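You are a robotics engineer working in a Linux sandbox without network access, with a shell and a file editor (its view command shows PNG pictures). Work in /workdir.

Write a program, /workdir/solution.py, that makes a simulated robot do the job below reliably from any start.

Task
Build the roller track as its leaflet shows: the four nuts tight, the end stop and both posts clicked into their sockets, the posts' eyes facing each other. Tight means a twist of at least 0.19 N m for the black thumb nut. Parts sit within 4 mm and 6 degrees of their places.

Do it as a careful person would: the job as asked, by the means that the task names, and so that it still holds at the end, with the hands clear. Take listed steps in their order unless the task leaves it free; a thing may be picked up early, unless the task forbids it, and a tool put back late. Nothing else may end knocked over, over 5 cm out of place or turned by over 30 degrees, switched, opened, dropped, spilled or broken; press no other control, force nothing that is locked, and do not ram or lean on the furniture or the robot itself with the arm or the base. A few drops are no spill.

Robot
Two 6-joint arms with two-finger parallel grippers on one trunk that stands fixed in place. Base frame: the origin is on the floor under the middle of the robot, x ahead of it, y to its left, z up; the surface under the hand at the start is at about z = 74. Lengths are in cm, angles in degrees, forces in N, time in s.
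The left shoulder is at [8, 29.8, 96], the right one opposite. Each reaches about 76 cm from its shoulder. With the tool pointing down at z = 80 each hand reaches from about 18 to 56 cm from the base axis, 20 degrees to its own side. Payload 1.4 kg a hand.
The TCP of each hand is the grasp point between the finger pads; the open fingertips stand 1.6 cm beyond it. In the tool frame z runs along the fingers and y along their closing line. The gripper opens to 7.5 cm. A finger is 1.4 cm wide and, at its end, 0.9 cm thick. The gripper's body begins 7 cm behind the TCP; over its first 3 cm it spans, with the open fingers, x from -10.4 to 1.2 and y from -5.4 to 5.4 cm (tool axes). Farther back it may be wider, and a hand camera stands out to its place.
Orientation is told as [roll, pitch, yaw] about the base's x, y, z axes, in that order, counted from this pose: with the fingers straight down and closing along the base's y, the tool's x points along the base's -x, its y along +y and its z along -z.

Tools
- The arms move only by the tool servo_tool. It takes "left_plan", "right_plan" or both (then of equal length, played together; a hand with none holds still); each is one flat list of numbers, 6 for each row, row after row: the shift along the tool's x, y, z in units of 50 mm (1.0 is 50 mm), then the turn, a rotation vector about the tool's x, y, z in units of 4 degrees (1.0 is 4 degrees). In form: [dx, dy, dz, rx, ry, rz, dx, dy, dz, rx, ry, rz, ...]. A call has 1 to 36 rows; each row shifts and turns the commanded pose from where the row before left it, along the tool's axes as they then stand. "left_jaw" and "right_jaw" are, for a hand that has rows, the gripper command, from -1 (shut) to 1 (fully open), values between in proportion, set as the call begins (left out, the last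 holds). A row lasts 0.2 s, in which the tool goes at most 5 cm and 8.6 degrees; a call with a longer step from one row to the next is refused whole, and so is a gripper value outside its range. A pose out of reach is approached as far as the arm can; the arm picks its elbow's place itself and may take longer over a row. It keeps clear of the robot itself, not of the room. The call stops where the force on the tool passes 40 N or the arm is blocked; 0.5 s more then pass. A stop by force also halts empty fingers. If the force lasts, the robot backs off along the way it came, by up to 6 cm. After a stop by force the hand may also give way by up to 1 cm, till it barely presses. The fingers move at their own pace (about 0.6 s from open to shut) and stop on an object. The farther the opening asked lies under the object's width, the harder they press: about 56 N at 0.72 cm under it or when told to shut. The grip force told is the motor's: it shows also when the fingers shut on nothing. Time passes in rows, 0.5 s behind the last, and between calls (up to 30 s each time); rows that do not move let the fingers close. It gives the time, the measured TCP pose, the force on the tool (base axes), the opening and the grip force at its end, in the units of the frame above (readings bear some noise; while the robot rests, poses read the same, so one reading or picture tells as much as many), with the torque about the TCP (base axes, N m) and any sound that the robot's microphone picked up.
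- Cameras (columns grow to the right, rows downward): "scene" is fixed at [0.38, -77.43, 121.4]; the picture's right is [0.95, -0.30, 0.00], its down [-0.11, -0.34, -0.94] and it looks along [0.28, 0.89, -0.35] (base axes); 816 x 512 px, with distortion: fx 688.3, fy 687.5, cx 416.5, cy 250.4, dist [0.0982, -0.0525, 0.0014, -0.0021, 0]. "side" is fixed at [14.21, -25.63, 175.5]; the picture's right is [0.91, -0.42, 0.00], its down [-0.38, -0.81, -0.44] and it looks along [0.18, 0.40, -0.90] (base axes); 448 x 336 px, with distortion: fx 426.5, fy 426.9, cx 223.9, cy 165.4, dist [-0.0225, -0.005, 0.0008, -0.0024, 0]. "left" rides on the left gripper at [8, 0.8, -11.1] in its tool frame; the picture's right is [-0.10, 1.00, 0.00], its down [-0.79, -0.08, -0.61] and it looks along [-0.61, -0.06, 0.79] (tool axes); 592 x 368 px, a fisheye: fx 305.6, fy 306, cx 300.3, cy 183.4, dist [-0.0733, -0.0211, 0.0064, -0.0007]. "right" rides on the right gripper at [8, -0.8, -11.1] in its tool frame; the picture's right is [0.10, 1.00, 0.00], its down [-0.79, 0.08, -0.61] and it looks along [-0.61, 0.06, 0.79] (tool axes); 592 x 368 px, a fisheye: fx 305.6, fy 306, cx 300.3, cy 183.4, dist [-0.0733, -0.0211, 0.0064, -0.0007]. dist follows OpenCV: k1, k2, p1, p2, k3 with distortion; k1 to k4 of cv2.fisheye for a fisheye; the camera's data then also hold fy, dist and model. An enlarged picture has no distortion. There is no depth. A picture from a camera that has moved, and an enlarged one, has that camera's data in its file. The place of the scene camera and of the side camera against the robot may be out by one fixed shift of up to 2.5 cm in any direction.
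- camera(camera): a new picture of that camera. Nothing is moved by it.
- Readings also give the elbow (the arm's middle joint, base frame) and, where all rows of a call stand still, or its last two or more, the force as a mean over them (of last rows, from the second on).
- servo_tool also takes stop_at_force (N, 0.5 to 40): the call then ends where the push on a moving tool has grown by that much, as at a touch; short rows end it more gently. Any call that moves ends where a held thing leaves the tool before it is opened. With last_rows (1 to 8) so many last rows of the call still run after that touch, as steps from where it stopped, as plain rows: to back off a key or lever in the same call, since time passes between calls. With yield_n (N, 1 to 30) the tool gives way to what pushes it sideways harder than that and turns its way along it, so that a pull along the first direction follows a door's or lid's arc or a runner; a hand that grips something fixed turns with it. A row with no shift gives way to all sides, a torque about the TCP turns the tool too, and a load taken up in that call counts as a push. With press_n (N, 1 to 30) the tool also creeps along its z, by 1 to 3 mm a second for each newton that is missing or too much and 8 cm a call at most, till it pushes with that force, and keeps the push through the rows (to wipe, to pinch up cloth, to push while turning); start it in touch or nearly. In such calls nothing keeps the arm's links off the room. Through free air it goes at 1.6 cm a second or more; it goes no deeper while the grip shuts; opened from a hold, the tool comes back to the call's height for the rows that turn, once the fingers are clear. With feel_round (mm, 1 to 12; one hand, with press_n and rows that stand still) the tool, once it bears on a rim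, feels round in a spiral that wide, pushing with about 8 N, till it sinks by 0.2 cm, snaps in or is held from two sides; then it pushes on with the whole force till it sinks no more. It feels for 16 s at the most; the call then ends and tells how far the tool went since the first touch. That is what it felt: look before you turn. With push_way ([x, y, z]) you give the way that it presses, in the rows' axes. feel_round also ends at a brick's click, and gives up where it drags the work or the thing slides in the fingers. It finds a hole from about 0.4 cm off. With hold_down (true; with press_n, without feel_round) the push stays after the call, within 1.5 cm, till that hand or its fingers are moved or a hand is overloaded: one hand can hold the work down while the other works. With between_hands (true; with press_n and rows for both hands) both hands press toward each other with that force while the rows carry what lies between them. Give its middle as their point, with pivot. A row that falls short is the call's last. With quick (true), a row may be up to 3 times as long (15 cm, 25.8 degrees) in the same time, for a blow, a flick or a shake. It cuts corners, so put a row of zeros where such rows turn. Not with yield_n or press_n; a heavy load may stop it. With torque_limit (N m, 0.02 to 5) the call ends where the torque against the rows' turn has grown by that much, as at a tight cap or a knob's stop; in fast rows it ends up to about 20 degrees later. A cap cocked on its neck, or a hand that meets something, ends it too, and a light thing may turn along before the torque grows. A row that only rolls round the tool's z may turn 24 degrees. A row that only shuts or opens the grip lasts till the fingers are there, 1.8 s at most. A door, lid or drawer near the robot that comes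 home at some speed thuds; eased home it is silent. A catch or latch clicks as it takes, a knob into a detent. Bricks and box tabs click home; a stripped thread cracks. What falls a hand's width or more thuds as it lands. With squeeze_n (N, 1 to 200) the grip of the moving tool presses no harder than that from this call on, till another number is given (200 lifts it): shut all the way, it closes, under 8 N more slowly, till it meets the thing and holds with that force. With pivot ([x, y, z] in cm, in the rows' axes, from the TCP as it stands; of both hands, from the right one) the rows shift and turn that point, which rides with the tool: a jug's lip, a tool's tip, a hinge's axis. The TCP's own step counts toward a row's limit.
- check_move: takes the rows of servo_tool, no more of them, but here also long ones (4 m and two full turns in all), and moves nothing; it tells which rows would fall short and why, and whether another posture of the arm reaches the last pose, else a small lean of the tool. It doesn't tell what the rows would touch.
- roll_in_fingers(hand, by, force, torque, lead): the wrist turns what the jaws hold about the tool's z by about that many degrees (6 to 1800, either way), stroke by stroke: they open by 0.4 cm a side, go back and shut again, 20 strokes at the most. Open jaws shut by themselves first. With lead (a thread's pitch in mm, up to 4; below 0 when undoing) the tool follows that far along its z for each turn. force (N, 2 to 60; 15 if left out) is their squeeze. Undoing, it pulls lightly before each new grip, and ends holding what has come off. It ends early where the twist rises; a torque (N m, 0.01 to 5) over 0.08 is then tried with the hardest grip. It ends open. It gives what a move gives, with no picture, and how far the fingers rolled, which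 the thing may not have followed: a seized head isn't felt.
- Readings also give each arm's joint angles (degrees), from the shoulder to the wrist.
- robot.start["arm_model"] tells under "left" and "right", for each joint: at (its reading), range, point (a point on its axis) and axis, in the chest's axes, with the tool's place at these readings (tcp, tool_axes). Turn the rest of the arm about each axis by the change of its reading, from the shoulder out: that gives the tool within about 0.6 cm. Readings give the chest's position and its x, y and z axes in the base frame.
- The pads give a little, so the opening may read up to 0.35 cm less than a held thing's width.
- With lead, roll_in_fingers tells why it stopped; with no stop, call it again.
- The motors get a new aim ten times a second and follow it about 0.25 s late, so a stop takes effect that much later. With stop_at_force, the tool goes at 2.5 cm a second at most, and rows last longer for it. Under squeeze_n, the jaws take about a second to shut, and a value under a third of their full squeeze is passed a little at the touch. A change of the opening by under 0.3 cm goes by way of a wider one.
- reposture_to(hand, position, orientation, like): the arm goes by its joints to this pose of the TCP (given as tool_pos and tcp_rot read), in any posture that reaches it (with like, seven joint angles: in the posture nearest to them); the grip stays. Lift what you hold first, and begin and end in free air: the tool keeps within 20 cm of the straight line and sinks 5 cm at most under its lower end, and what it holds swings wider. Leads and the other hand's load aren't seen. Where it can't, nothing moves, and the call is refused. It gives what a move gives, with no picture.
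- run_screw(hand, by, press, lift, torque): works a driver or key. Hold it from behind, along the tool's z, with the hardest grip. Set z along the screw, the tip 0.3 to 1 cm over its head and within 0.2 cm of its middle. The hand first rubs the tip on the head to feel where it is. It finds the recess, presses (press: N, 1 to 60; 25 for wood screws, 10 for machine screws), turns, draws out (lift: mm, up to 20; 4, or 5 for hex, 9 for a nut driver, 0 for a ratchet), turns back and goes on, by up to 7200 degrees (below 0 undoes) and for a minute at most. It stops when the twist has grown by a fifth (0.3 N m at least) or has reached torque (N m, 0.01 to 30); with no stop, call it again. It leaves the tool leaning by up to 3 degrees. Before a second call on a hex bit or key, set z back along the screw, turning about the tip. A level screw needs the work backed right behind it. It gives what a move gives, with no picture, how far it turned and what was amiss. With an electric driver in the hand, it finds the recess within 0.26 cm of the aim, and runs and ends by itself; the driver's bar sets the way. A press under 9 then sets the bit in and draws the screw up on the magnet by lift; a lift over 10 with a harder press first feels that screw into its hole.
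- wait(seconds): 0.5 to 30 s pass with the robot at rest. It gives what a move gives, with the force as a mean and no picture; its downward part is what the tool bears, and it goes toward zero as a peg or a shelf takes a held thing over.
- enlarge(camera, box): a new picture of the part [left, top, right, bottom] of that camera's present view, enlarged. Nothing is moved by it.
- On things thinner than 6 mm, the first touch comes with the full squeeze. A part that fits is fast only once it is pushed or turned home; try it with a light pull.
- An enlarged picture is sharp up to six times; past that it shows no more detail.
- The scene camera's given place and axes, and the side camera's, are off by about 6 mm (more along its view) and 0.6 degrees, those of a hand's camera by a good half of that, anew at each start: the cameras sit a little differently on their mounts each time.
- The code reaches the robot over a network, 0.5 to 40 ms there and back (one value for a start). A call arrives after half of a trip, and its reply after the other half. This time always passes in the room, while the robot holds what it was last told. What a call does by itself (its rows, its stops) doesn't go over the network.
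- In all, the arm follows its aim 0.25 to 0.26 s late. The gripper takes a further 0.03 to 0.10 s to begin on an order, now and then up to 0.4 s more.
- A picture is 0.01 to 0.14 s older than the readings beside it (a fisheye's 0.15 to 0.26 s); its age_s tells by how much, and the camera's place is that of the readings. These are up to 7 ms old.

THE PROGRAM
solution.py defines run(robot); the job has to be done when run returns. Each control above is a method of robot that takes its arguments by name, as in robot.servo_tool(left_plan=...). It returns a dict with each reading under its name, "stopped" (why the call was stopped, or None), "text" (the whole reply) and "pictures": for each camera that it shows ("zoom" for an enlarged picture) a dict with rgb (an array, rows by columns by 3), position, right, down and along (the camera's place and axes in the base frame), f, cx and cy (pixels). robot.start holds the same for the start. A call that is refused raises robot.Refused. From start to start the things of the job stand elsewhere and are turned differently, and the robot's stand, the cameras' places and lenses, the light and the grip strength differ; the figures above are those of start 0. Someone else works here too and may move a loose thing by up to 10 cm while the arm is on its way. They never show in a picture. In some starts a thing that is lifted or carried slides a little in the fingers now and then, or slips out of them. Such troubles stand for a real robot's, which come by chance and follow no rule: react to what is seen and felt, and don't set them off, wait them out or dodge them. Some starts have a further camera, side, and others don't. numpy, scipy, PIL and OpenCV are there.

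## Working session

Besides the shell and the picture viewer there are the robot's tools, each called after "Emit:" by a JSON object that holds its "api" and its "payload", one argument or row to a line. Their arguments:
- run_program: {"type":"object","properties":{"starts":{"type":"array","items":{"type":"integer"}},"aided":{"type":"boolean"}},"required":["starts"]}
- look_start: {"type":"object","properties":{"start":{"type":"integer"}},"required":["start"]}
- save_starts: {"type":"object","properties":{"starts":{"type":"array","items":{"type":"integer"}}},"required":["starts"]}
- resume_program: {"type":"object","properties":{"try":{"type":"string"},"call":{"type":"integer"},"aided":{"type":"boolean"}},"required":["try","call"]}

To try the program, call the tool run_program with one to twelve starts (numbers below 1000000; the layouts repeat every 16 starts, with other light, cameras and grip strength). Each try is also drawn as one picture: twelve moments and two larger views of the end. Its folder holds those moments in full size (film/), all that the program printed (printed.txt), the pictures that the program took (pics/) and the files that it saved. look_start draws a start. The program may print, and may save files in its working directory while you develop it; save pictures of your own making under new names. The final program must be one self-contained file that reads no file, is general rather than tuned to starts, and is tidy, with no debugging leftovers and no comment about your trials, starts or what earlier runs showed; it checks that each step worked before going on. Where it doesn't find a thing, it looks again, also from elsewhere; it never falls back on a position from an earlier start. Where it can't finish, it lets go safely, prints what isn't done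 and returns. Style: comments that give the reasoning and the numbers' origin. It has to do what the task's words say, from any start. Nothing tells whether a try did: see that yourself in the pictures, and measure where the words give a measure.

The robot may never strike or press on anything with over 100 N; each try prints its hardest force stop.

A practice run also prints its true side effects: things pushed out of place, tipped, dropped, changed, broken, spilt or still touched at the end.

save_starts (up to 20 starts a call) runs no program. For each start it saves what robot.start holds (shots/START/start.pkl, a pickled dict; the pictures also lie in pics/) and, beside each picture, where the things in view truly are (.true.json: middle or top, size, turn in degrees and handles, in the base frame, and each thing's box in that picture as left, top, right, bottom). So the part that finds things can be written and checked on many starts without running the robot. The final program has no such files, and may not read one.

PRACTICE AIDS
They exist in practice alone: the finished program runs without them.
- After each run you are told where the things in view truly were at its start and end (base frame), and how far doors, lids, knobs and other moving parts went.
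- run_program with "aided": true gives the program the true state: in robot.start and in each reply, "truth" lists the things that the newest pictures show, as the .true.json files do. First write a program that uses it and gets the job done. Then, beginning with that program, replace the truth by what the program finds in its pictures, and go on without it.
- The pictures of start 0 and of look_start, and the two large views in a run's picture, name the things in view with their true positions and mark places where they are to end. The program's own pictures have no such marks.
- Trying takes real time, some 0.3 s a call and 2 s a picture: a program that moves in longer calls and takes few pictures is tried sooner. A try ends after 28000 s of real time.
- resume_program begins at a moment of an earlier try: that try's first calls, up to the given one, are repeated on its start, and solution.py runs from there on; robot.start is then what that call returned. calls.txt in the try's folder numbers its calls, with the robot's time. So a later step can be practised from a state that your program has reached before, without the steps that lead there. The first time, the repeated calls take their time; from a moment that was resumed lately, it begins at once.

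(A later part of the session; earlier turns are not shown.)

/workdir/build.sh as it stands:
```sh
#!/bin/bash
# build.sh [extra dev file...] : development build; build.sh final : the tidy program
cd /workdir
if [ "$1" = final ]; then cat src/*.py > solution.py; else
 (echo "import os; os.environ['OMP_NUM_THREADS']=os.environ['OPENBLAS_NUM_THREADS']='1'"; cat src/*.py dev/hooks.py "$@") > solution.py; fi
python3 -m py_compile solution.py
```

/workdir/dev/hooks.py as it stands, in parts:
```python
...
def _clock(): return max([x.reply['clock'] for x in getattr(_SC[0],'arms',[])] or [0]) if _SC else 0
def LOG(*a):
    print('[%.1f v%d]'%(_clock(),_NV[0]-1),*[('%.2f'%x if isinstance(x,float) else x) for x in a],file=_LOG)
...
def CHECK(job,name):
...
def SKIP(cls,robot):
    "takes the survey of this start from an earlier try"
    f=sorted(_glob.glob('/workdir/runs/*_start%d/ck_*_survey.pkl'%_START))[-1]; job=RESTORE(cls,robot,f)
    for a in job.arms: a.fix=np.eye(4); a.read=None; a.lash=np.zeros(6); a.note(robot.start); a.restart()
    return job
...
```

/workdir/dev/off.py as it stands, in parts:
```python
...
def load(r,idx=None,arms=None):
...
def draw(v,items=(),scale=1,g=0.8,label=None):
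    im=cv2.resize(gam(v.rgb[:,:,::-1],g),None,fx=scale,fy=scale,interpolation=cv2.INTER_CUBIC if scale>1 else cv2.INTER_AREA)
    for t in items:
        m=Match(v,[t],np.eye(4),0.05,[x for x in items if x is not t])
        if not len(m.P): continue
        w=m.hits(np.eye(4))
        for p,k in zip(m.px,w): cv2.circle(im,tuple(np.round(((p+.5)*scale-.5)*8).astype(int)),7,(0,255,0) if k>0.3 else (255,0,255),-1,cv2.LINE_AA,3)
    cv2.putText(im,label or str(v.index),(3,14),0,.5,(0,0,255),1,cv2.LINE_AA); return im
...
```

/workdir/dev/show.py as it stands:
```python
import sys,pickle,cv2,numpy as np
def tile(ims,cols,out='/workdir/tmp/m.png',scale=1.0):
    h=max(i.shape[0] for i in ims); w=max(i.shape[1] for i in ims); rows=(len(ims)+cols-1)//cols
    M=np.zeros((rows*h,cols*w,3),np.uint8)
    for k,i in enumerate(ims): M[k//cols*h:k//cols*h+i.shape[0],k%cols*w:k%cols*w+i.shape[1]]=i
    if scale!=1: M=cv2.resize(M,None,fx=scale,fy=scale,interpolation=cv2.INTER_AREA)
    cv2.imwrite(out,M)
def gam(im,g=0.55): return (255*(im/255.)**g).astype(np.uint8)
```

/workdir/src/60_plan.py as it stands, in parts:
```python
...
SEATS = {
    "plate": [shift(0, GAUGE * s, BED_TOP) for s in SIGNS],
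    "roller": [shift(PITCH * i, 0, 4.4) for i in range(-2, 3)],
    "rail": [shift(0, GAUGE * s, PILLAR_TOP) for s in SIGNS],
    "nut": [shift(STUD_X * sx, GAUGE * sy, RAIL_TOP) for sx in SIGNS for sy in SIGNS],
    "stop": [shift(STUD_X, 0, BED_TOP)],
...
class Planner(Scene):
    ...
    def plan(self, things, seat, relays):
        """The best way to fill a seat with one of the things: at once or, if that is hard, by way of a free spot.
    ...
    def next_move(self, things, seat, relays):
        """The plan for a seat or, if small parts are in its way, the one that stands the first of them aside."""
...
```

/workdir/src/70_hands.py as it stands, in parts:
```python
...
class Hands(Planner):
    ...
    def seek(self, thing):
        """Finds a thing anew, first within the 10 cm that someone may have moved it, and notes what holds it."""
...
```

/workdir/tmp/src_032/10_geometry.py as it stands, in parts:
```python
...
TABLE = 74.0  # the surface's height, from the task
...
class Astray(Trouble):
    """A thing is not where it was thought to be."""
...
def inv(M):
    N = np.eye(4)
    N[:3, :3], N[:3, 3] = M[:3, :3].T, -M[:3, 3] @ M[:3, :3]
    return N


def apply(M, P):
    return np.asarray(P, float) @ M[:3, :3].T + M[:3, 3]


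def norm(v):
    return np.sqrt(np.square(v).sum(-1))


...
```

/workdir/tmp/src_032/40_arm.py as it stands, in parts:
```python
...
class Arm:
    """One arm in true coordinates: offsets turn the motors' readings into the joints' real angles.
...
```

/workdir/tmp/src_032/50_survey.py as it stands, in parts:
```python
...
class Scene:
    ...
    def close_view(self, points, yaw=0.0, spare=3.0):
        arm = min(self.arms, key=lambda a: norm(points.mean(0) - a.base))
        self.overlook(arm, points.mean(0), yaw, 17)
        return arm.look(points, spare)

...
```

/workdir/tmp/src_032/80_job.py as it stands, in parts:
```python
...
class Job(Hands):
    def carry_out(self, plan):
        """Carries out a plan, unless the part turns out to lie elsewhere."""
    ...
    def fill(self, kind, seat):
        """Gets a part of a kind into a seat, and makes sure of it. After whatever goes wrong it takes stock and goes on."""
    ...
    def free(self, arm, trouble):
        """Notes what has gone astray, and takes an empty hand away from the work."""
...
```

View /workdir/tmp/m.png

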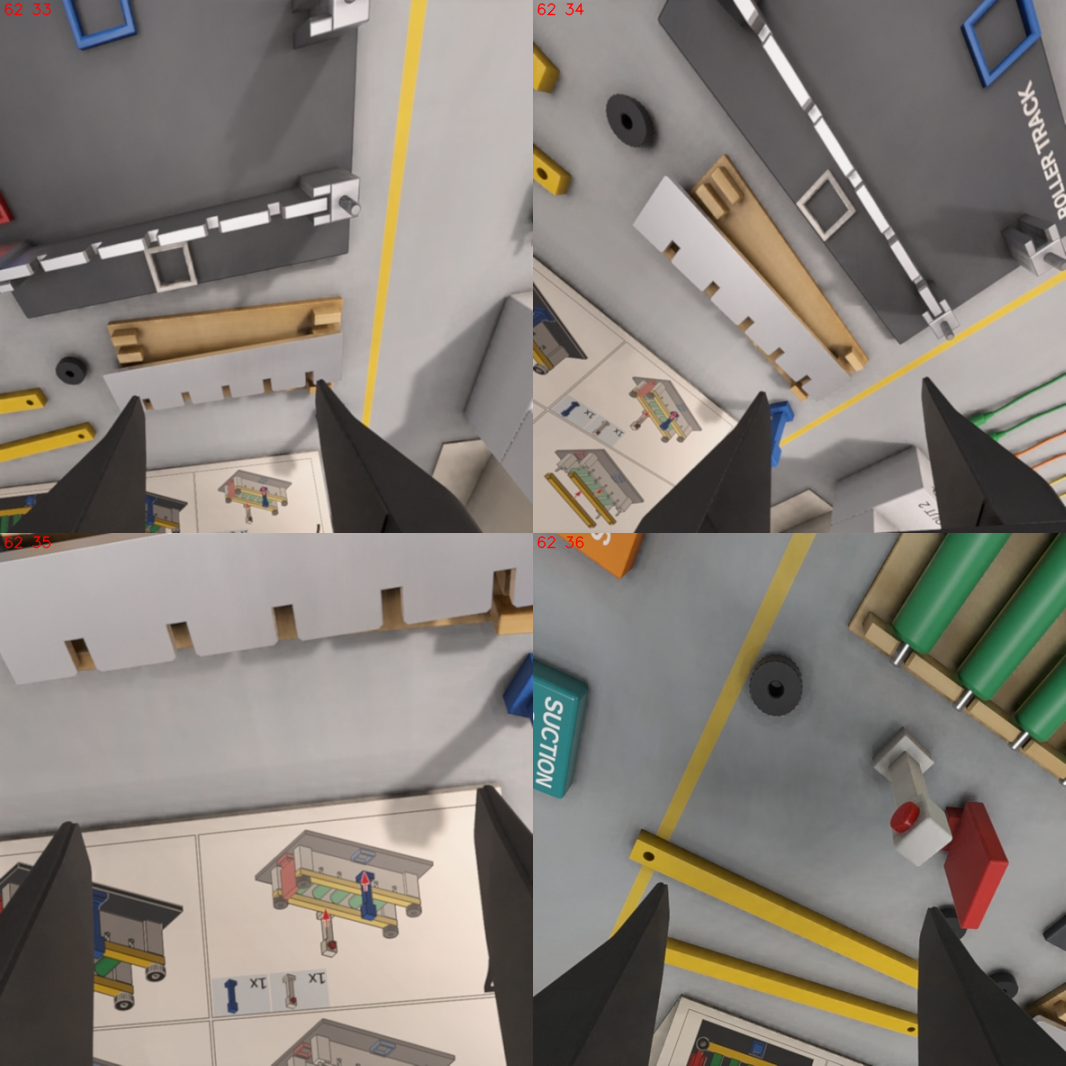

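```bash
cd /workdir; cat > dev/drop.py <<'EOF'
# practice only: opens the fingers some seconds after a pick, to try the recovery
_DROP={'after':None,'at':None}; _RNG=np.random.default_rng(_START*7+globals().get('SEED',0))
_pl=Arm.play
def _play(self,path,rest=3,width=None,**o):
    if self.held and _DROP['after'] is not None and self.held.kind==_DROP['kind']:
        if _DROP['at'] is None: _DROP['at']=self.reply['clock']+_DROP['after']
        n=int(max(_DROP['at']-_clock(),0)/0.2)
        if n<len(path):
            if n>0: _pl(self,path[:n],0,None,**o)
            t=self.held; self.held=None; _DROP.update(after=None,at=None)
            LOG('DROP',t.kind,t.middle,apply(inv(_SC[0].bed.pose),t.middle))
            _pl(self,[],4,self.span+2.2); self.held=t
            raise Astray(t,'slipped out of the fingers')
    return _pl(self,path,rest,width,**o)
Arm.play=_play
def ARM_DROP(kind,lo,hi): _DROP.update(kind=kind,after=_RNG.uniform(lo,hi),at=None)
def _easy(job,kind): return sorted([t for t in job.things if t.kind==kind and t.holder is not job.bed],key=lambda t:norm(t.middle-job.arms[0].base))
def DROP_AND_LOOK(job,kind,seat,lo,hi,name):
    "one part is dropped on its way to the seat, looked at, and forgotten"
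    relays=0
    for _ in range(6):
        job.stuck=[]; plan=job.next_move(_easy(job,kind),seat,relays); relays+=plan.seat is None
        if plan.seat is not None: ARM_DROP(kind,lo,hi)
        try:
            job.carry_out(plan)
            if plan.thing.holder is job.bed: _DROP.update(after=None); LOG('no drop'); return
        except Trouble as t:
            LOG('TROUBLE',t); job.free(plan.arm,t)
            if 'slipped' in str(t):
                thing=t.thing; job.lost.remove(thing); CHECK(job,name); job.things.remove(thing)
                v=[job.close_view(thing.bounds*(1,1,0)+(0,0,TABLE+1),yaw,12) for yaw in (0,60)]
                LOG('VIEWS',name,[x.index for x in v]); return
        while job.lost: job.seek(job.lost.pop(0))
EOF
cat > dev/e20.py <<'EOF'
def run(robot):
    try:
        job=SKIP(Job,robot)
        if _START%2: job.fill('plate',SEATS['plate'][0])
        else: DROP_AND_LOOK(job,'plate',SEATS['plate'][0],2,16,'pa')
        DROP_AND_LOOK(job,'plate',SEATS['plate'][1],2,16,'pb')
        if _clock()<150: DROP_AND_LOOK(job,'rail',SEATS['rail'][0],6,18,'ra')
    except Exception: LOG(_tb.format_exc())
EOF
./build.sh dev/drop.py dev/e20.py
```

```text
(no output)
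```

Emit:
{"api": "run_program", "payload": {
  "starts": [60,61,62,63,64,65,66,67,68,69,71,72]
}}

```text
start 60: the program ran to its end; ended at 133 s after 81 calls; force stops 0; side effects: none; picture: runs/033_start60/film.png
truly, at the start (base frame, cm): track bed middle [32.6, 13.9, 77.9], turned -88.0 degrees; notched side plate middle [48.6, 20.2, 77.1], turned -72.0 degrees; guide rail middle [52.9, -6.2, 74.6], turned -88.0 degrees; notched side plate middle [53.6, 21.8, 77.1], turned -72.0 degrees; guide rail middle [57.6, -15.4, 74.6], turned -93.0 degrees; track roller middle [27.9, -3.7, 76.0], turned -88.0 degrees; track roller middle [28.1, -7.3, 76.0], turned -88.0 degrees; track roller middle [28.2, -10.9, 76.0], turned -88.0 degrees; track roller middle [28.3, -14.5, 76.0], turned -88.0 degrees; track roller middle [28.4, -18.1, 76.0], turned -88.0 degrees; black thumb nut middle [47.4, -11.1, 74.7], turned -150.0 degrees; black thumb nut middle [36.7, -12.3, 74.7], turned -108.0 degrees; black thumb nut middle [45.3, 5.6, 74.7], turned -164.0 degrees; black thumb nut middle [42.5, -22.5, 74.7], turned -87.0 degrees; light sender middle [48.2, -6.1, 78.2], turned -102.0 degrees; reflector post middle [42.1, -7.2, 78.2], turned 137.0 degrees
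truly, at the end (base frame, cm): track bed middle [32.6, 13.9, 77.9], turned -88.0 degrees; notched side plate middle [36.2, 14.0, 77.3], turned -88.0 degrees; guide rail middle [36.2, 14.1, 80.2], turned -88.0 degrees; notched side plate middle [28.9, 13.8, 77.3], turned -88.0 degrees; guide rail middle [57.6, -15.4, 74.6], turned -93.0 degrees; track roller middle [27.9, -3.7, 76.0], turned -88.0 degrees; track roller middle [28.1, -7.3, 76.0], turned -88.0 degrees; track roller middle [28.2, -10.9, 76.0], turned -88.0 degrees; track roller middle [28.3, -14.5, 76.0], turned -88.0 degrees; track roller middle [28.4, -18.1, 76.0], turned -88.0 degrees; black thumb nut middle [47.4, -11.1, 74.7], turned -150.0 degrees; black thumb nut middle [36.7, -12.3, 74.7], turned -108.0 degrees; black thumb nut middle [45.3, 5.6, 74.7], turned -164.0 degrees; black thumb nut middle [42.5, -22.5, 74.7], turned -87.0 degrees; light sender middle [48.2, -6.1, 78.2], turned -102.0 degrees; reflector post middle [42.1, -7.2, 78.2], turned 137.0 degrees

start 61: the program ran to its end; ended at 138 s after 78 calls; force stops 0; side effects: none; picture: runs/033_start61/film.png
truly, at the start (base frame, cm): track bed middle [30.4, 8.3, 77.9], turned -90.0 degrees; notched side plate middle [42.0, 17.1, 77.1], turned -91.0 degrees; guide rail middle [52.2, -17.0, 74.6], turned -83.0 degrees; notched side plate middle [47.2, 17.0, 77.1], turned -91.0 degrees; guide rail middle [57.8, -13.9, 74.6], turned -90.0 degrees; track roller middle [28.2, -9.7, 76.0], turned -90.0 degrees; track roller middle [28.2, -13.3, 76.0], turned -90.0 degrees; track roller middle [28.2, -16.9, 76.0], turned -90.0 degrees; track roller middle [28.2, -20.5, 76.0], turned -90.0 degrees;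 track roller middle [28.2, -24.1, 76.0], turned -90.0 degrees; black thumb nut middle [55.9, 6.8, 74.7], turned -2.0 degrees; black thumb nut middle [38.8, -7.8, 74.7], turned 50.0 degrees; black thumb nut middle [44.2, -28.9, 74.7], turned 64.0 degrees; black thumb nut middle [27.2, -29.7, 74.7], turned 50.0 degrees; light sender middle [55.6, 14.1, 78.2], turned 48.0 degrees; reflector post middle [37.3, -29.0, 78.2], turned 59.0 degrees
truly, at the end (base frame, cm): track bed middle [30.4, 8.3, 77.9], turned -90.0 degrees; notched side plate middle [34.0, 8.2, 77.3], turned 89.0 degrees; guide rail middle [34.0, 8.3, 80.2], turned -90.0 degrees; notched side plate middle [26.8, 8.4, 77.3], turned 89.0 degrees; guide rail middle [57.8, -13.9, 74.6], turned -90.0 degrees; track roller middle [28.2, -9.7, 76.0], turned -90.0 degrees; track roller middle [28.2, -13.3, 76.0], turned -90.0 degrees; track roller middle [28.2, -16.9, 76.0], turned -90.0 degrees; track roller middle [28.2, -20.5, 76.0], turned -90.0 degrees; track roller middle [28.2, -24.1, 76.0], turned -90.0 degrees; black thumb nut middle [55.9, 6.8, 74.7], turned -2.0 degrees; black thumb nut middle [38.8, -7.8, 74.7], turned 50.0 degrees; black thumb nut middle [44.2, -28.9, 74.7], turned 64.0 degrees; black thumb nut middle [27.2, -29.7, 74.7], turned 50.0 degrees; light sender middle [55.6, 14.1, 78.2], turned 48.0 degrees; reflector post middle [37.3, -29.0, 78.2], turned 59.0 degrees

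start 62: the program ran to its end; ended at 153 s after 76 calls; force stops 0; side effects: none; picture: runs/033_start62/film.png
truly, at the start (base frame, cm): track bed middle [43.9, 24.3, 77.9], turned -89.0 degrees; notched side plate middle [56.4, 27.2, 77.1], turned -94.0 degrees; guide rail middle [59.6, -3.0, 74.6], turned -90.0 degrees; notched side plate middle [61.5, 26.8, 77.1], turned -94.0 degrees; guide rail middle [66.0, -0.2, 74.6], turned -83.0 degrees; track roller middle [39.3, 6.5, 76.0], turned -90.0 degrees; track roller middle [39.3, 2.9, 76.0], turned -90.0 degrees; track roller middle [39.3, -0.7, 76.0], turned -90.0 degrees; track roller middle [39.3, -4.3, 76.0], turned -90.0 degrees; track roller middle [39.3, -7.9, 76.0], turned -90.0 degrees; black thumb nut middle [57.3, 13.1, 74.7], turned -77.0 degrees; black thumb nut middle [39.7, -13.6, 74.7], turned -155.0 degrees; black thumb nut middle [47.3, -11.8, 74.7], turned -28.0 degrees; black thumb nut middle [54.6, 5.4, 74.7], turned -145.0 degrees; light sender middle [66.9, 36.2, 78.2], turned -24.0 degrees; reflector post middle [47.1, -4.4, 78.2], turned -9.0 degrees
truly, at the end (base frame, cm): track bed middle [43.9, 24.3, 77.9], turned -89.0 degrees; notched side plate middle [46.2, 23.4, 76.3], turned 162.0 degrees; guide rail middle [59.6, -3.0, 74.6], turned -90.0 degrees; notched side plate middle [40.3, 24.4, 78.8], turned 91.0 degrees; guide rail middle [47.5, 24.4, 80.2], turned -89.0 degrees; track roller middle [39.3, 6.5, 76.0], turned -90.0 degrees; track roller middle [39.3, 2.9, 76.0], turned -90.0 degrees; track roller middle [39.3, -0.7, 76.0], turned -90.0 degrees; track roller middle [39.3, -4.3, 76.0], turned -90.0 degrees; track roller middle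 [39.3, -7.9, 76.0], turned -90.0 degrees; black thumb nut middle [57.3, 13.2, 74.7], turned -76.0 degrees; black thumb nut middle [39.7, -13.6, 74.7], turned -155.0 degrees; black thumb nut middle [47.3, -11.8, 74.7], turned -28.0 degrees; black thumb nut middle [54.6, 5.4, 74.7], turned -145.0 degrees; light sender middle [66.9, 36.2, 78.2], turned -24.0 degrees; reflector post middle [47.1, -4.4, 78.2], turned -9.0 degrees

start 63: the program ran to its end; ended at 129 s after 69 calls; force stops 0; side effects: none; picture: runs/033_start63/film.png
truly, at the start (base frame, cm): track bed middle [32.3, 15.2, 77.9], turned -100.0 degrees; notched side plate middle [46.2, 19.2, 77.1], turned -92.0 degrees; guide rail middle [52.7, -6.3, 74.6], turned -91.0 degrees; notched side plate middle [51.4, 19.0, 77.1], turned -92.0 degrees; guide rail middle [56.3, -5.0, 74.6], turned -91.0 degrees; track roller middle [31.7, -3.7, 76.0], turned -92.0 degrees; track roller middle [31.6, -7.3, 76.0], turned -92.0 degrees; track roller middle [31.5, -10.9, 76.0], turned -92.0 degrees; track roller middle [31.3, -14.4, 76.0], turned -92.0 degrees; track roller middle [31.2, -18.0, 76.0], turned -92.0 degrees; black thumb nut middle [48.3, 4.7, 74.7], turned -152.0 degrees; black thumb nut middle [42.8, -3.7, 74.7], turned 118.0 degrees; black thumb nut middle [46.0, -16.4, 74.7], turned 139.0 degrees; black thumb nut middle [35.5, -24.8, 74.7], turned -46.0 degrees; light sender middle [56.9, 10.5, 78.2], turned -100.0 degrees; reflector post middle [26.8, -24.1, 78.2], turned -86.0 degrees
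truly, at the end (base frame, cm): track bed middle [32.3, 15.2, 77.9], turned -100.0 degrees; notched side plate middle [35.8, 14.6, 77.3], turned 80.0 degrees; guide rail middle [-3.8, 19.1, 5.2], turned -14.0 degrees; notched side plate middle [39.2, 14.0, 79.6], turned 169.0 degrees; guide rail middle [56.3, -5.0, 74.6], turned -91.0 degrees; track roller middle [31.7, -3.7, 76.0], turned -92.0 degrees; track roller middle [31.6, -7.3, 76.0], turned -92.0 degrees; track roller middle [31.5, -10.9, 76.0], turned -92.0 degrees; track roller middle [31.3, -14.4, 76.0], turned -92.0 degrees; track roller middle [31.2, -18.0, 76.0], turned -92.0 degrees; black thumb nut middle [48.3, 4.7, 74.7], turned -152.0 degrees; black thumb nut middle [42.8, -3.7, 74.7], turned 118.0 degrees; black thumb nut middle [46.0, -16.4, 74.7], turned 139.0 degrees; black thumb nut middle [35.5, -24.8, 74.7], turned -46.0 degrees; light sender middle [56.9, 10.5, 78.2], turned -100.0 degrees; reflector post middle [26.8, -24.1, 78.2], turned -86.0 degrees

start 64: the program ran to its end; ended at 94 s after 49 calls; force stops 0; side effects: none; picture: runs/033_start64/film.png
truly, at the start (base frame, cm): track bed middle [31.3, 27.6, 77.9], turned -95.0 degrees; notched side plate middle [50.4, 30.6, 77.1], turned -111.0 degrees; guide rail middle [50.0, -5.5, 74.6], turned -90.0 degrees; notched side plate middle [55.3, 28.8, 77.1], turned -111.0 degrees; guide rail middle [57.3, 5.8, 74.6], turned -96.0 degrees; track roller middle [29.3, 6.4, 76.0], turned -90.0 degrees; track roller middle [29.3, 2.8, 76.0], turned -90.0 degrees; track roller middle [29.3, -0.8, 76.0], turned -90.0 degrees; track roller middle [29.3, -4.4, 76.0], turned -90.0 degrees; track roller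 middle [29.3, -8.0, 76.0], turned -90.0 degrees; black thumb nut middle [39.8, 8.9, 74.7], turned 82.0 degrees; black thumb nut middle [39.9, -10.7, 74.7], turned -100.0 degrees; black thumb nut middle [21.8, -5.5, 74.7], turned -131.0 degrees; black thumb nut middle [42.1, -16.2, 74.7], turned -91.0 degrees; light sender middle [45.4, 6.0, 78.2], turned 102.0 degrees; reflector post middle [43.0, -2.4, 78.2], turned -102.0 degrees
truly, at the end (base frame, cm): track bed middle [31.3, 27.6, 77.9], turned -95.0 degrees; notched side plate middle [51.0, 31.7, 77.1], turned -110.0 degrees; guide rail middle [50.0, -5.5, 74.6], turned -90.0 degrees; notched side plate middle [45.0, 32.0, 78.0], turned -54.0 degrees; guide rail middle [34.8, 27.3, 80.2], turned 85.0 degrees; track roller middle [29.3, 6.4, 76.0], turned -90.0 degrees; track roller middle [29.3, 2.8, 76.0], turned -90.0 degrees; track roller middle [29.3, -0.8, 76.0], turned -90.0 degrees; track roller middle [29.3, -4.4, 76.0], turned -90.0 degrees; track roller middle [29.3, -8.0, 76.0], turned -90.0 degrees; black thumb nut middle [39.8, 8.9, 74.7], turned 82.0 degrees; black thumb nut middle [39.9, -10.7, 74.7], turned -100.0 degrees; black thumb nut middle [21.8, -5.5, 74.7], turned -131.0 degrees; black thumb nut middle [42.1, -16.2, 74.7], turned -91.0 degrees; light sender middle [45.4, 6.0, 78.2], turned 102.0 degrees; reflector post middle [43.0, -2.4, 78.2], turned -102.0 degrees

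start 65: the program ran to its end; ended at 207 s after 113 calls; force stops 0; side effects: none; picture: runs/033_start65/film.png
truly, at the start (base frame, cm): track bed middle [43.9, 29.2, 77.9], turned -93.0 degrees; notched side plate middle [57.0, 21.1, 77.1], turned -91.0 degrees; guide rail middle [61.7, -4.5, 74.6], turned -91.0 degrees; notched side plate middle [62.2, 21.0, 77.1], turned -91.0 degrees; guide rail middle [67.2, -9.8, 74.6], turned -94.0 degrees; track roller middle [38.8, 2.6, 76.0], turned -83.0 degrees; track roller middle [39.2, -1.0, 76.0], turned -83.0 degrees; track roller middle [39.7, -4.5, 76.0], turned -83.0 degrees; track roller middle [40.1, -8.1, 76.0], turned -83.0 degrees; track roller middle [40.6, -11.7, 76.0], turned -83.0 degrees; black thumb nut middle [41.1, 11.2, 74.7], turned -69.0 degrees; black thumb nut middle [48.2, -11.5, 74.7], turned 85.0 degrees; black thumb nut middle [55.5, -16.2, 74.7], turned 92.0 degrees; black thumb nut middle [57.5, 2.1, 74.7], turned -31.0 degrees; light sender middle [48.3, -4.6, 78.2], turned 26.0 degrees; reflector post middle [68.8, 32.8, 78.2], turned 125.0 degrees
truly, at the end (base frame, cm): track bed middle [43.9, 29.2, 77.9], turned -93.0 degrees; notched side plate middle [47.5, 29.0, 77.3], turned 87.0 degrees; guide rail middle [49.8, 28.9, 76.4], turned 86.0 degrees; notched side plate middle [40.3, 29.4, 77.3], turned 87.0 degrees; guide rail middle [67.2, -9.8, 74.6], turned -94.0 degrees; track roller middle [38.8, 2.6, 76.0], turned -83.0 degrees; track roller middle [39.2, -1.0, 76.0], turned -83.0 degrees; track roller middle [39.7, -4.5, 76.0], turned -83.0 degrees; track roller middle [40.1, -8.1, 76.0], turned -83.0 degrees; track roller middle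 [40.6, -11.7, 76.0], turned -83.0 degrees; black thumb nut middle [41.1, 11.2, 74.7], turned -69.0 degrees; black thumb nut middle [48.2, -11.5, 74.7], turned 85.0 degrees; black thumb nut middle [55.5, -16.2, 74.7], turned 92.0 degrees; black thumb nut middle [57.5, 2.1, 74.7], turned -31.0 degrees; light sender middle [48.3, -4.6, 78.2], turned 26.0 degrees; reflector post middle [68.8, 32.8, 78.2], turned 125.0 degrees

start 66: the program ran to its end; ended at 126 s after 69 calls; force stops 0; side effects: none; picture: runs/033_start66/film.png
truly, at the start (base frame, cm): track bed middle [33.9, 32.3, 77.9], turned -95.0 degrees; notched side plate middle [46.7, 31.0, 77.1], turned -90.0 degrees; guide rail middle [53.2, 2.1, 74.6], turned 93.0 degrees; notched side plate middle [51.9, 31.0, 77.1], turned -90.0 degrees; guide rail middle [58.2, 8.5, 74.6], turned -87.0 degrees; track roller middle [31.1, 12.6, 76.0], turned -91.0 degrees; track roller middle [31.1, 9.0, 76.0], turned -91.0 degrees; track roller middle [31.1, 5.4, 76.0], turned -91.0 degrees; track roller middle [31.0, 1.8, 76.0], turned -91.0 degrees; track roller middle [31.0, -1.8, 76.0], turned -91.0 degrees; black thumb nut middle [57.1, 28.2, 74.7], turned 37.0 degrees; black thumb nut middle [50.3, 44.9, 74.7], turned 158.0 degrees; black thumb nut middle [45.5, 4.1, 74.7], turned 36.0 degrees; black thumb nut middle [33.3, -7.6, 74.7], turned 103.0 degrees; light sender middle [56.7, 23.6, 78.2], turned 83.0 degrees; reflector post middle [42.4, 14.3, 78.2], turned -72.0 degrees
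truly, at the end (base frame, cm): track bed middle [33.9, 32.3, 77.9], turned -95.0 degrees; notched side plate middle [37.5, 32.0, 77.3], turned 85.0 degrees; guide rail middle [37.5, 32.0, 80.2], turned -95.0 degrees; notched side plate middle [33.6, 32.3, 75.7], turned 85.0 degrees; guide rail middle [58.2, 8.5, 74.6], turned -87.0 degrees; track roller middle [31.1, 12.6, 76.0], turned -91.0 degrees; track roller middle [31.1, 9.0, 76.0], turned -91.0 degrees; track roller middle [31.1, 5.4, 76.0], turned -91.0 degrees; track roller middle [31.0, 1.8, 76.0], turned -91.0 degrees; track roller middle [31.0, -1.8, 76.0], turned -91.0 degrees; black thumb nut middle [57.1, 28.2, 74.7], turned 37.0 degrees; black thumb nut middle [50.3, 44.9, 74.7], turned 158.0 degrees; black thumb nut middle [45.5, 4.1, 74.7], turned 36.0 degrees; black thumb nut middle [33.3, -7.6, 74.7], turned 103.0 degrees; light sender middle [56.7, 23.6, 78.2], turned 83.0 degrees; reflector post middle [42.4, 14.3, 78.2], turned -72.0 degrees

start 67: the program ran to its end; ended at 100 s after 62 calls; force stops 0; side effects: track rail1 is still touched; picture: runs/033_start67/film.png
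truly, at the start (base frame, cm): track bed middle [34.3, 36.5, 77.9], turned 91.0 degrees; notched side plate middle [50.2, 37.5, 77.1], turned -108.0 degrees; guide rail middle [50.5, -10.6, 74.6], turned -2.0 degrees; notched side plate middle [55.1, 35.9, 77.1], turned -108.0 degrees; guide rail middle [54.7, 6.8, 74.6], turned 120.0 degrees; track roller middle [29.8, 12.2, 76.0], turned -93.0 degrees; track roller middle [29.7, 8.6, 76.0], turned -93.0 degrees; track roller middle [29.5, 5.0, 76.0], turned -93.0 degrees; track roller middle [29.3, 1.4, 76.0], turned -93.0 degrees; track roller middle [29.2, -2.2, 76.0], turned -93.0 degrees; black thumb nut middle [58.4, 21.6, 74.7], turned 124.0 degrees; black thumb nut middle [20.4, 5.2, 74.7], turned -171.0 degrees; black thumb nut middle [22.4, 22.5, 74.7], turned -41.0 degrees; black thumb nut middle [22.5, -11.8, 74.7], turned -129.0 degrees; light sender middle [32.5, 19.0, 78.2], turned -160.0 degrees; reflector post middle [44.0, 20.0, 78.2], turned -4.0 degrees
truly, at the end (base frame, cm): track bed middle [34.3, 36.5, 77.9], turned 91.0 degrees; notched side plate middle [30.7, 36.3, 77.3], turned -89.0 degrees; guide rail middle [50.5, -10.6, 74.6], turned -2.0 degrees; notched side plate middle [37.9, 36.6, 77.3], turned -89.0 degrees; guide rail middle [30.6, 35.6, 83.7], turned -89.0 degrees; track roller middle [29.8, 12.2, 76.0], turned -93.0 degrees; track roller middle [29.7, 8.6, 76.0], turned -93.0 degrees; track roller middle [29.5, 5.0, 76.0], turned -93.0 degrees; track roller middle [29.3, 1.4, 76.0], turned -93.0 degrees; track roller middle [29.2, -2.2, 76.0], turned -93.0 degrees; black thumb nut middle [58.4, 21.6, 74.7], turned 124.0 degrees; black thumb nut middle [20.4, 5.2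, 74.7], turned -171.0 degrees; black thumb nut middle [22.4, 22.5, 74.7], turned -41.0 degrees; black thumb nut middle [22.5, -11.8, 74.7], turned -129.0 degrees; light sender middle [32.5, 19.0, 78.2], turned -160.0 degrees; reflector post middle [44.0, 20.0, 78.2], turned -4.0 degrees

start 68: the program ran to its end; ended at 113 s after 64 calls; force stops 0; side effects: none; picture: runs/033_start68/film.png
truly, at the start (base frame, cm): track bed middle [44.6, 27.1, 77.9], turned -90.0 degrees; notched side plate middle [59.2, 30.0, 77.1], turned -92.0 degrees; guide rail middle [62.9, 1.6, 74.6], turned -85.0 degrees; notched side plate middle [64.4, 29.8, 77.1], turned -92.0 degrees; guide rail middle [67.2, 1.0, 74.6], turned -90.0 degrees; track roller middle [42.4, 5.8, 76.0], turned -96.0 degrees; track roller middle [42.1, 2.2, 76.0], turned -96.0 degrees; track roller middle [41.7, -1.3, 76.0], turned -96.0 degrees; track roller middle [41.4, -4.9, 76.0], turned -96.0 degrees; track roller middle [41.0, -8.5, 76.0], turned -96.0 degrees; black thumb nut middle [32.0, 19.3, 74.7], turned 167.0 degrees; black thumb nut middle [31.9, -9.8, 74.7], turned -114.0 degrees; black thumb nut middle [55.5, 8.7, 74.7], turned -49.0 degrees; black thumb nut middle [45.4, -14.8, 74.7], turned -33.0 degrees; light sender middle [53.6, -7.6, 78.2], turned -113.0 degrees; reflector post middle [35.8, -14.8, 78.2], turned 65.0 degrees
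truly, at the end (base frame, cm): track bed middle [44.6, 27.1, 77.9], turned -90.0 degrees; notched side plate middle [55.9, 29.6, 75.4], turned -92.0 degrees; guide rail middle [48.3, 27.0, 80.2], turned 90.0 degrees; notched side plate middle [41.8, 26.2, 77.3], turned 95.0 degrees; guide rail middle [67.2, 1.0, 74.6], turned -90.0 degrees; track roller middle [42.4, 5.8, 76.0], turned -96.0 degrees; track roller middle [42.1, 2.2, 76.0], turned -96.0 degrees; track roller middle [41.7, -1.3, 76.0], turned -96.0 degrees; track roller middle [41.4, -4.9, 76.0], turned -96.0 degrees; track roller middle [41.0, -8.5, 76.0], turned -96.0 degrees; black thumb nut middle [32.0, 19.3, 74.7], turned 167.0 degrees; black thumb nut middle [31.9, -9.8, 74.7], turned -114.0 degrees; black thumb nut middle [55.5, 8.7, 74.7], turned -49.0 degrees; black thumb nut middle [45.4, -14.8, 74.7], turned -33.0 degrees; light sender middle [53.6, -7.6, 78.2], turned -113.0 degrees; reflector post middle [35.8, -14.8, 78.2], turned 65.0 degrees

start 69: the program ran to its end; ended at 123 s after 71 calls; force stops 0; side effects: none; picture: runs/033_start69/film.png
truly, at the start (base frame, cm): track bed middle [43.3, 34.0, 77.9], turned -81.0 degrees; notched side plate middle [56.8, 24.9, 77.1], turned -92.0 degrees; guide rail middle [59.7, 0.3, 74.6], turned -74.0 degrees; notched side plate middle [62.0, 24.7, 77.1], turned -92.0 degrees; guide rail middle [68.0, 13.3, 74.6], turned 97.0 degrees; track roller middle [39.3, 6.5, 76.0], turned -90.0 degrees; track roller middle [39.3, 2.9, 76.0], turned -90.0 degrees; track roller middle [39.3, -0.7, 76.0], turned -90.0 degrees; track roller middle [39.3, -4.3, 76.0], turned -90.0 degrees; track roller middle [39.3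, -7.9, 76.0], turned -90.0 degrees; black thumb nut middle [34.1, 13.2, 74.7], turned 100.0 degrees; black thumb nut middle [50.5, -14.1, 74.7], turned -140.0 degrees; black thumb nut middle [40.3, 12.4, 74.7], turned 127.0 degrees; black thumb nut middle [31.7, 5.0, 74.7], turned 135.0 degrees; light sender middle [48.5, -8.9, 78.2], turned -15.0 degrees; reflector post middle [67.1, -7.9, 78.2], turned -155.0 degrees
truly, at the end (base frame, cm): track bed middle [43.3, 34.0, 77.9], turned -81.0 degrees; notched side plate middle [46.9, 34.5, 77.3], turned 98.0 degrees; guide rail middle [46.9, 34.6, 80.2], turned -82.0 degrees; notched side plate middle [53.5, 24.3, 75.5], turned -130.0 degrees; guide rail middle [68.0, 13.3, 74.6], turned 97.0 degrees; track roller middle [39.3, 6.5, 76.0], turned -90.0 degrees; track roller middle [39.3, 2.9, 76.0], turned -90.0 degrees; track roller middle [39.3, -0.7, 76.0], turned -90.0 degrees; track roller middle [39.3, -4.3, 76.0], turned -90.0 degrees; track roller middle [39.3, -7.9, 76.0], turned -90.0 degrees; black thumb nut middle [34.1, 13.2, 74.7], turned 100.0 degrees; black thumb nut middle [50.5, -14.1, 74.7], turned -140.0 degrees; black thumb nut middle [40.3, 12.4, 74.7], turned 127.0 degrees; black thumb nut middle [31.7, 5.0, 74.7], turned 135.0 degrees; light sender middle [48.5, -8.9, 78.2], turned -15.0 degrees; reflector post middle [67.1, -7.9, 78.2], turned -155.0 degrees

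start 71: the program ran to its end; ended at 131 s after 70 calls; force stops 0; side effects: none; picture: runs/033_start71/film.png
truly, at the start (base frame, cm): track bed middle [32.1, 19.2, 77.9], turned -85.0 degrees; notched side plate middle [45.1, 19.0, 77.1], turned -88.0 degrees; guide rail middle [52.2, -9.0, 74.6], turned -83.0 degrees; notched side plate middle [50.3, 19.2, 77.1], turned -88.0 degrees; guide rail middle [58.2, -6.2, 74.6], turned -84.0 degrees; track roller middle [26.8, -1.4, 76.0], turned -92.0 degrees; track roller middle [26.7, -5.0, 76.0], turned -92.0 degrees; track roller middle [26.6, -8.6, 76.0], turned -92.0 degrees; track roller middle [26.5, -12.2, 76.0], turned -92.0 degrees; track roller middle [26.3, -15.8, 76.0], turned -92.0 degrees; black thumb nut middle [55.9, 30.0, 74.7], turned -93.0 degrees; black thumb nut middle [38.1, 0.0, 74.7], turned -168.0 degrees; black thumb nut middle [34.6, -16.8, 74.7], turned 29.0 degrees; black thumb nut middle [45.3, -13.1, 74.7], turned 173.0 degrees; light sender middle [43.4, 2.0, 78.2], turned 156.0 degrees; reflector post middle [57.0, 11.5, 78.2], turned -95.0 degrees
truly, at the end (base frame, cm): track bed middle [32.1, 19.2, 77.9], turned -85.0 degrees; notched side plate middle [35.6, 19.5, 77.3], turned 95.0 degrees; guide rail middle [35.7, 19.5, 80.2], turned -85.0 degrees; notched side plate middle [28.5, 18.9, 77.3], turned 95.0 degrees; guide rail middle [58.2, -6.2, 74.6], turned -84.0 degrees; track roller middle [26.8, -1.4, 76.0], turned -92.0 degrees; track roller middle [26.7, -5.0, 76.0], turned -92.0 degrees; track roller middle [26.6, -8.6, 76.0], turned -92.0 degrees; track roller middle [26.5, -12.2, 76.0], turned -92.0 degrees; track roller middle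 [26.3, -15.8, 76.0], turned -92.0 degrees; black thumb nut middle [55.9, 30.0, 74.7], turned -93.0 degrees; black thumb nut middle [38.1, 0.0, 74.7], turned -168.0 degrees; black thumb nut middle [34.6, -16.8, 74.7], turned 29.0 degrees; black thumb nut middle [45.3, -13.1, 74.7], turned 173.0 degrees; light sender middle [43.4, 2.0, 78.2], turned 156.0 degrees; reflector post middle [57.0, 11.5, 78.2], turned -95.0 degrees

start 72: the program ran to its end; ended at 94 s after 51 calls; force stops 0; side effects: none; picture: runs/033_start72/film.png
truly, at the start (base frame, cm): track bed middle [29.9, 24.7, 77.9], turned -88.0 degrees; notched side plate middle [42.4, 25.9, 77.1], turned -93.0 degrees; guide rail middle [46.3, 0.7, 74.6], turned -89.0 degrees; notched side plate middle [47.5, 25.6, 77.1], turned -93.0 degrees; guide rail middle [53.7, -0.8, 74.6], turned -92.0 degrees; track roller middle [22.7, 6.2, 76.0], turned -93.0 degrees; track roller middle [22.5, 2.6, 76.0], turned -93.0 degrees; track roller middle [22.3, -0.9, 76.0], turned -93.0 degrees; track roller middle [22.1, -4.5, 76.0], turned -93.0 degrees; track roller middle [21.9, -8.1, 76.0], turned -93.0 degrees; black thumb nut middle [34.4, -11.3, 74.7], turned 138.0 degrees; black thumb nut middle [49.0, -17.6, 74.7], turned -68.0 degrees; black thumb nut middle [53.3, 26.2, 74.7], turned 145.0 degrees; black thumb nut middle [39.9, -1.7, 74.7], turned -27.0 degrees; light sender middle [33.9, -6.3, 78.2], turned -126.0 degrees; reflector post middle [33.6, 8.1, 78.2], turned 8.0 degrees
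truly, at the end (base frame, cm): track bed middle [29.9, 24.7, 77.9], turned -88.0 degrees; notched side plate middle [42.3, 26.1, 77.1], turned -93.0 degrees; guide rail middle [33.5, 24.8, 80.2], turned 92.0 degrees; notched side plate middle [49.7, 24.6, 75.8], turned -110.0 degrees; guide rail middle [53.7, -0.8, 74.6], turned -92.0 degrees; track roller middle [22.7, 6.2, 76.0], turned -93.0 degrees; track roller middle [22.5, 2.6, 76.0], turned -93.0 degrees; track roller middle [22.3, -0.9, 76.0], turned -93.0 degrees; track roller middle [22.1, -4.5, 76.0], turned -93.0 degrees; track roller middle [21.9, -8.1, 76.0], turned -93.0 degrees; black thumb nut middle [34.4, -11.3, 74.7], turned 138.0 degrees; black thumb nut middle [49.0, -17.6, 74.7], turned -68.0 degrees; black thumb nut middle [53.3, 26.3, 74.8], turned 145.0 degrees; black thumb nut middle [39.9, -1.7, 74.7], turned -27.0 degrees; light sender middle [33.9, -6.3, 78.2], turned -126.0 degrees; reflector post middle [33.6, 8.1, 78.2], turned 8.0 degrees
```

```bash
cd /workdir; for d in runs/033_start*; do echo "${d: -2}: $(grep -h 'DROP\|VIEWS\|no drop\|Error' $d/log.txt | sed -E 's/ +/ /g' | cut -c1-90 | tr '\n' '|')"; done; cat > dev/dv.py <<'EOF'
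from off import *
import re
# dv.py run names [which view] : the views taken after each drop
ims=[]
for d in sorted(glob.glob('/workdir/runs/%s_start*'%sys.argv[1])):
    for name,a,b in re.findall(r'VIEWS (\w+) \[(\d+), (\d+)\]',open(d+'/log.txt').read()):
        if name[0] in sys.argv[2]:
            for v in load(os.path.basename(d),[int((a,b)[int(sys.argv[3])])]): ims.append(draw(v,[],float(sys.argv[4]),label='%s %s %d'%(d[-2:],name,v.index)))
n=int(sys.argv[5]); o=int(sys.argv[6]) if len(sys.argv)>6 else 0
tile(ims[o:o+n*n],n)
EOF
cd dev; python3 dv.py 033 p 0 0.55 5
```

```text
60: [29.5 v8] DROP plate [36.56 14.45 81.4 ] [-0.03 3.64 7.4 ]|[42.4 v10] VIEWS pa [9, 10]|[80.9 v21] no drop|[119.7 v28] DROP rail [36.49 14.44 82.71] [0.02 3.55 8.74]|[133.1 v30] VIEWS ra [29, 30]|
61: [74.8 v16] DROP plate [26.8 7.7 85.15] [ 0.35 -3.88 11.04]|[85.2 v18] VIEWS pb [17, 18]|[120.1 v25] DROP rail [33.98 8.2 83.18] [0.16 3.54 8.67]|[137.5 v27] VIEWS ra [26, 27]|
62: [24.7 v2] DROP plate [47.89 25.15 88.7 ] [-0.99 3.84 14.7 ]|[32.2 v4] VIEWS pa [3, 4]|[58.8 v9] DROP plate [40.67 24.32 82.31] [-0.1 -3.52 8.47]|[71.7 v11] VIEWS pb [10, 11]|[140.5 v21] DROP rail [47.69 23.92 83.08] [0.05 3.76 8.93]|[153.2 v23] VIEWS ra [22, 23]|
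63: [65.5 v14] DROP plate [37. 14.78 90.05] [-0.39 4.68 16.03]|[73.0 v16] VIEWS pb [15, 16]|[111.1 v21] DROP rail [36.06 15.08 83.33] [-0.11 3.89 9.04]|[128.7 v23] VIEWS ra [22, 23]|
64: [20.0 v2] DROP plate [50.88 30.57 88.47] [-4.85 19.03 14.47]|[28.6 v4] VIEWS pa [3, 4]|[46.1 v7] DROP plate [47.76 31.28 90.96] [-5.28 15.85 16.96]|[54.9 v9] VIEWS pb [8, 9]|[80.8 v14] DROP rail [35.16 27.04 82.84] [0.01 3.5 8.93]|[93.6 v16] VIEWS ra [15, 16]|
65: [99.5 v20] DROP plate [40.53 29.41 82.16] [ 0.02 -3.58 8.22]|[113.5 v22] VIEWS pb [21, 22]|[192.9 v32] DROP rail [48.32 28.87 83.73] [0.02 4.17 9.75]|[207.5 v34] VIEWS ra [33, 34]|
66: [36.3 v8] DROP plate [37.97 31.81 81.48] [-0.04 3.71 7.52]|[50.5 v10] VIEWS pa [9, 10]|[73.3 v15] DROP plate [30.24 32.22 84.78] [ 0.27 -3.99 10.87]|[84.9 v17] VIEWS pb [16, 17]|[113.2 v22] DROP rail [37.81 31.86 82.89] [-0.07 3.6 8.98]|[126.3 v24] VIEWS ra [23, 24]|
67: [64.8 v18] DROP plate [38.03 36.58 82.4 ] [-0.08 -3.6 8.44]|[78.3 v20] VIEWS pb [19, 20]| if _clock()<150: DROP_AND_LOOK(job,'rail',SEATS['rail'][0],6,18,'ra')| File "solution.py", line 2320, in DROP_AND_LOOK|ValueError: matmul: Input operand 1 does not have enough dimensions (has 0, gufunc core wi|
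68: [26.6 v2] DROP plate [57.38 29.49 88.41] [-2.83 12.77 14.41]|[35.9 v4] VIEWS pa [3, 4]|[60.7 v9] DROP plate [40.77 26.79 84.07] [-0.22 -3.83 10.15]|[72.9 v11] VIEWS pb [10, 11]|[113.4 v22] no drop|
69: [75.0 v14] DROP plate [51.41 26.3 89.19] [ 8.8 6.67 15.13]|[83.3 v16] VIEWS pb [15, 16]|[109.8 v21] DROP rail [47.01 34.34 83.22] [-0. 3.59 9.08]|[122.6 v23] VIEWS ra [22, 23]|
71: [73.0 v16] DROP plate [28.76 17.6 85.13] [ 0.42 -3.6 11.17]|[83.7 v18] VIEWS pb [17, 18]|[114.0 v23] DROP rail [36.02 19.07 83.67] [-0.06 3.65 8.85]|[131.4 v25] VIEWS ra [24, 25]|
72: [19.1 v2] DROP plate [42.89 25.76 86.17] [-0.67 12.97 12.17]|[28.4 v4] VIEWS pa [3, 4]|[42.4 v7] DROP plate [47.41 25.27 88.6 ] [-0.04 17.46 14.6 ]|[51.8 v9] VIEWS pb [8, 9]|[80.9 v14] DROP rail [33.53 24.74 83.01] [0.04 3.62 9.06]|[93.8 v16] VIEWS ra [15, 16]|
```

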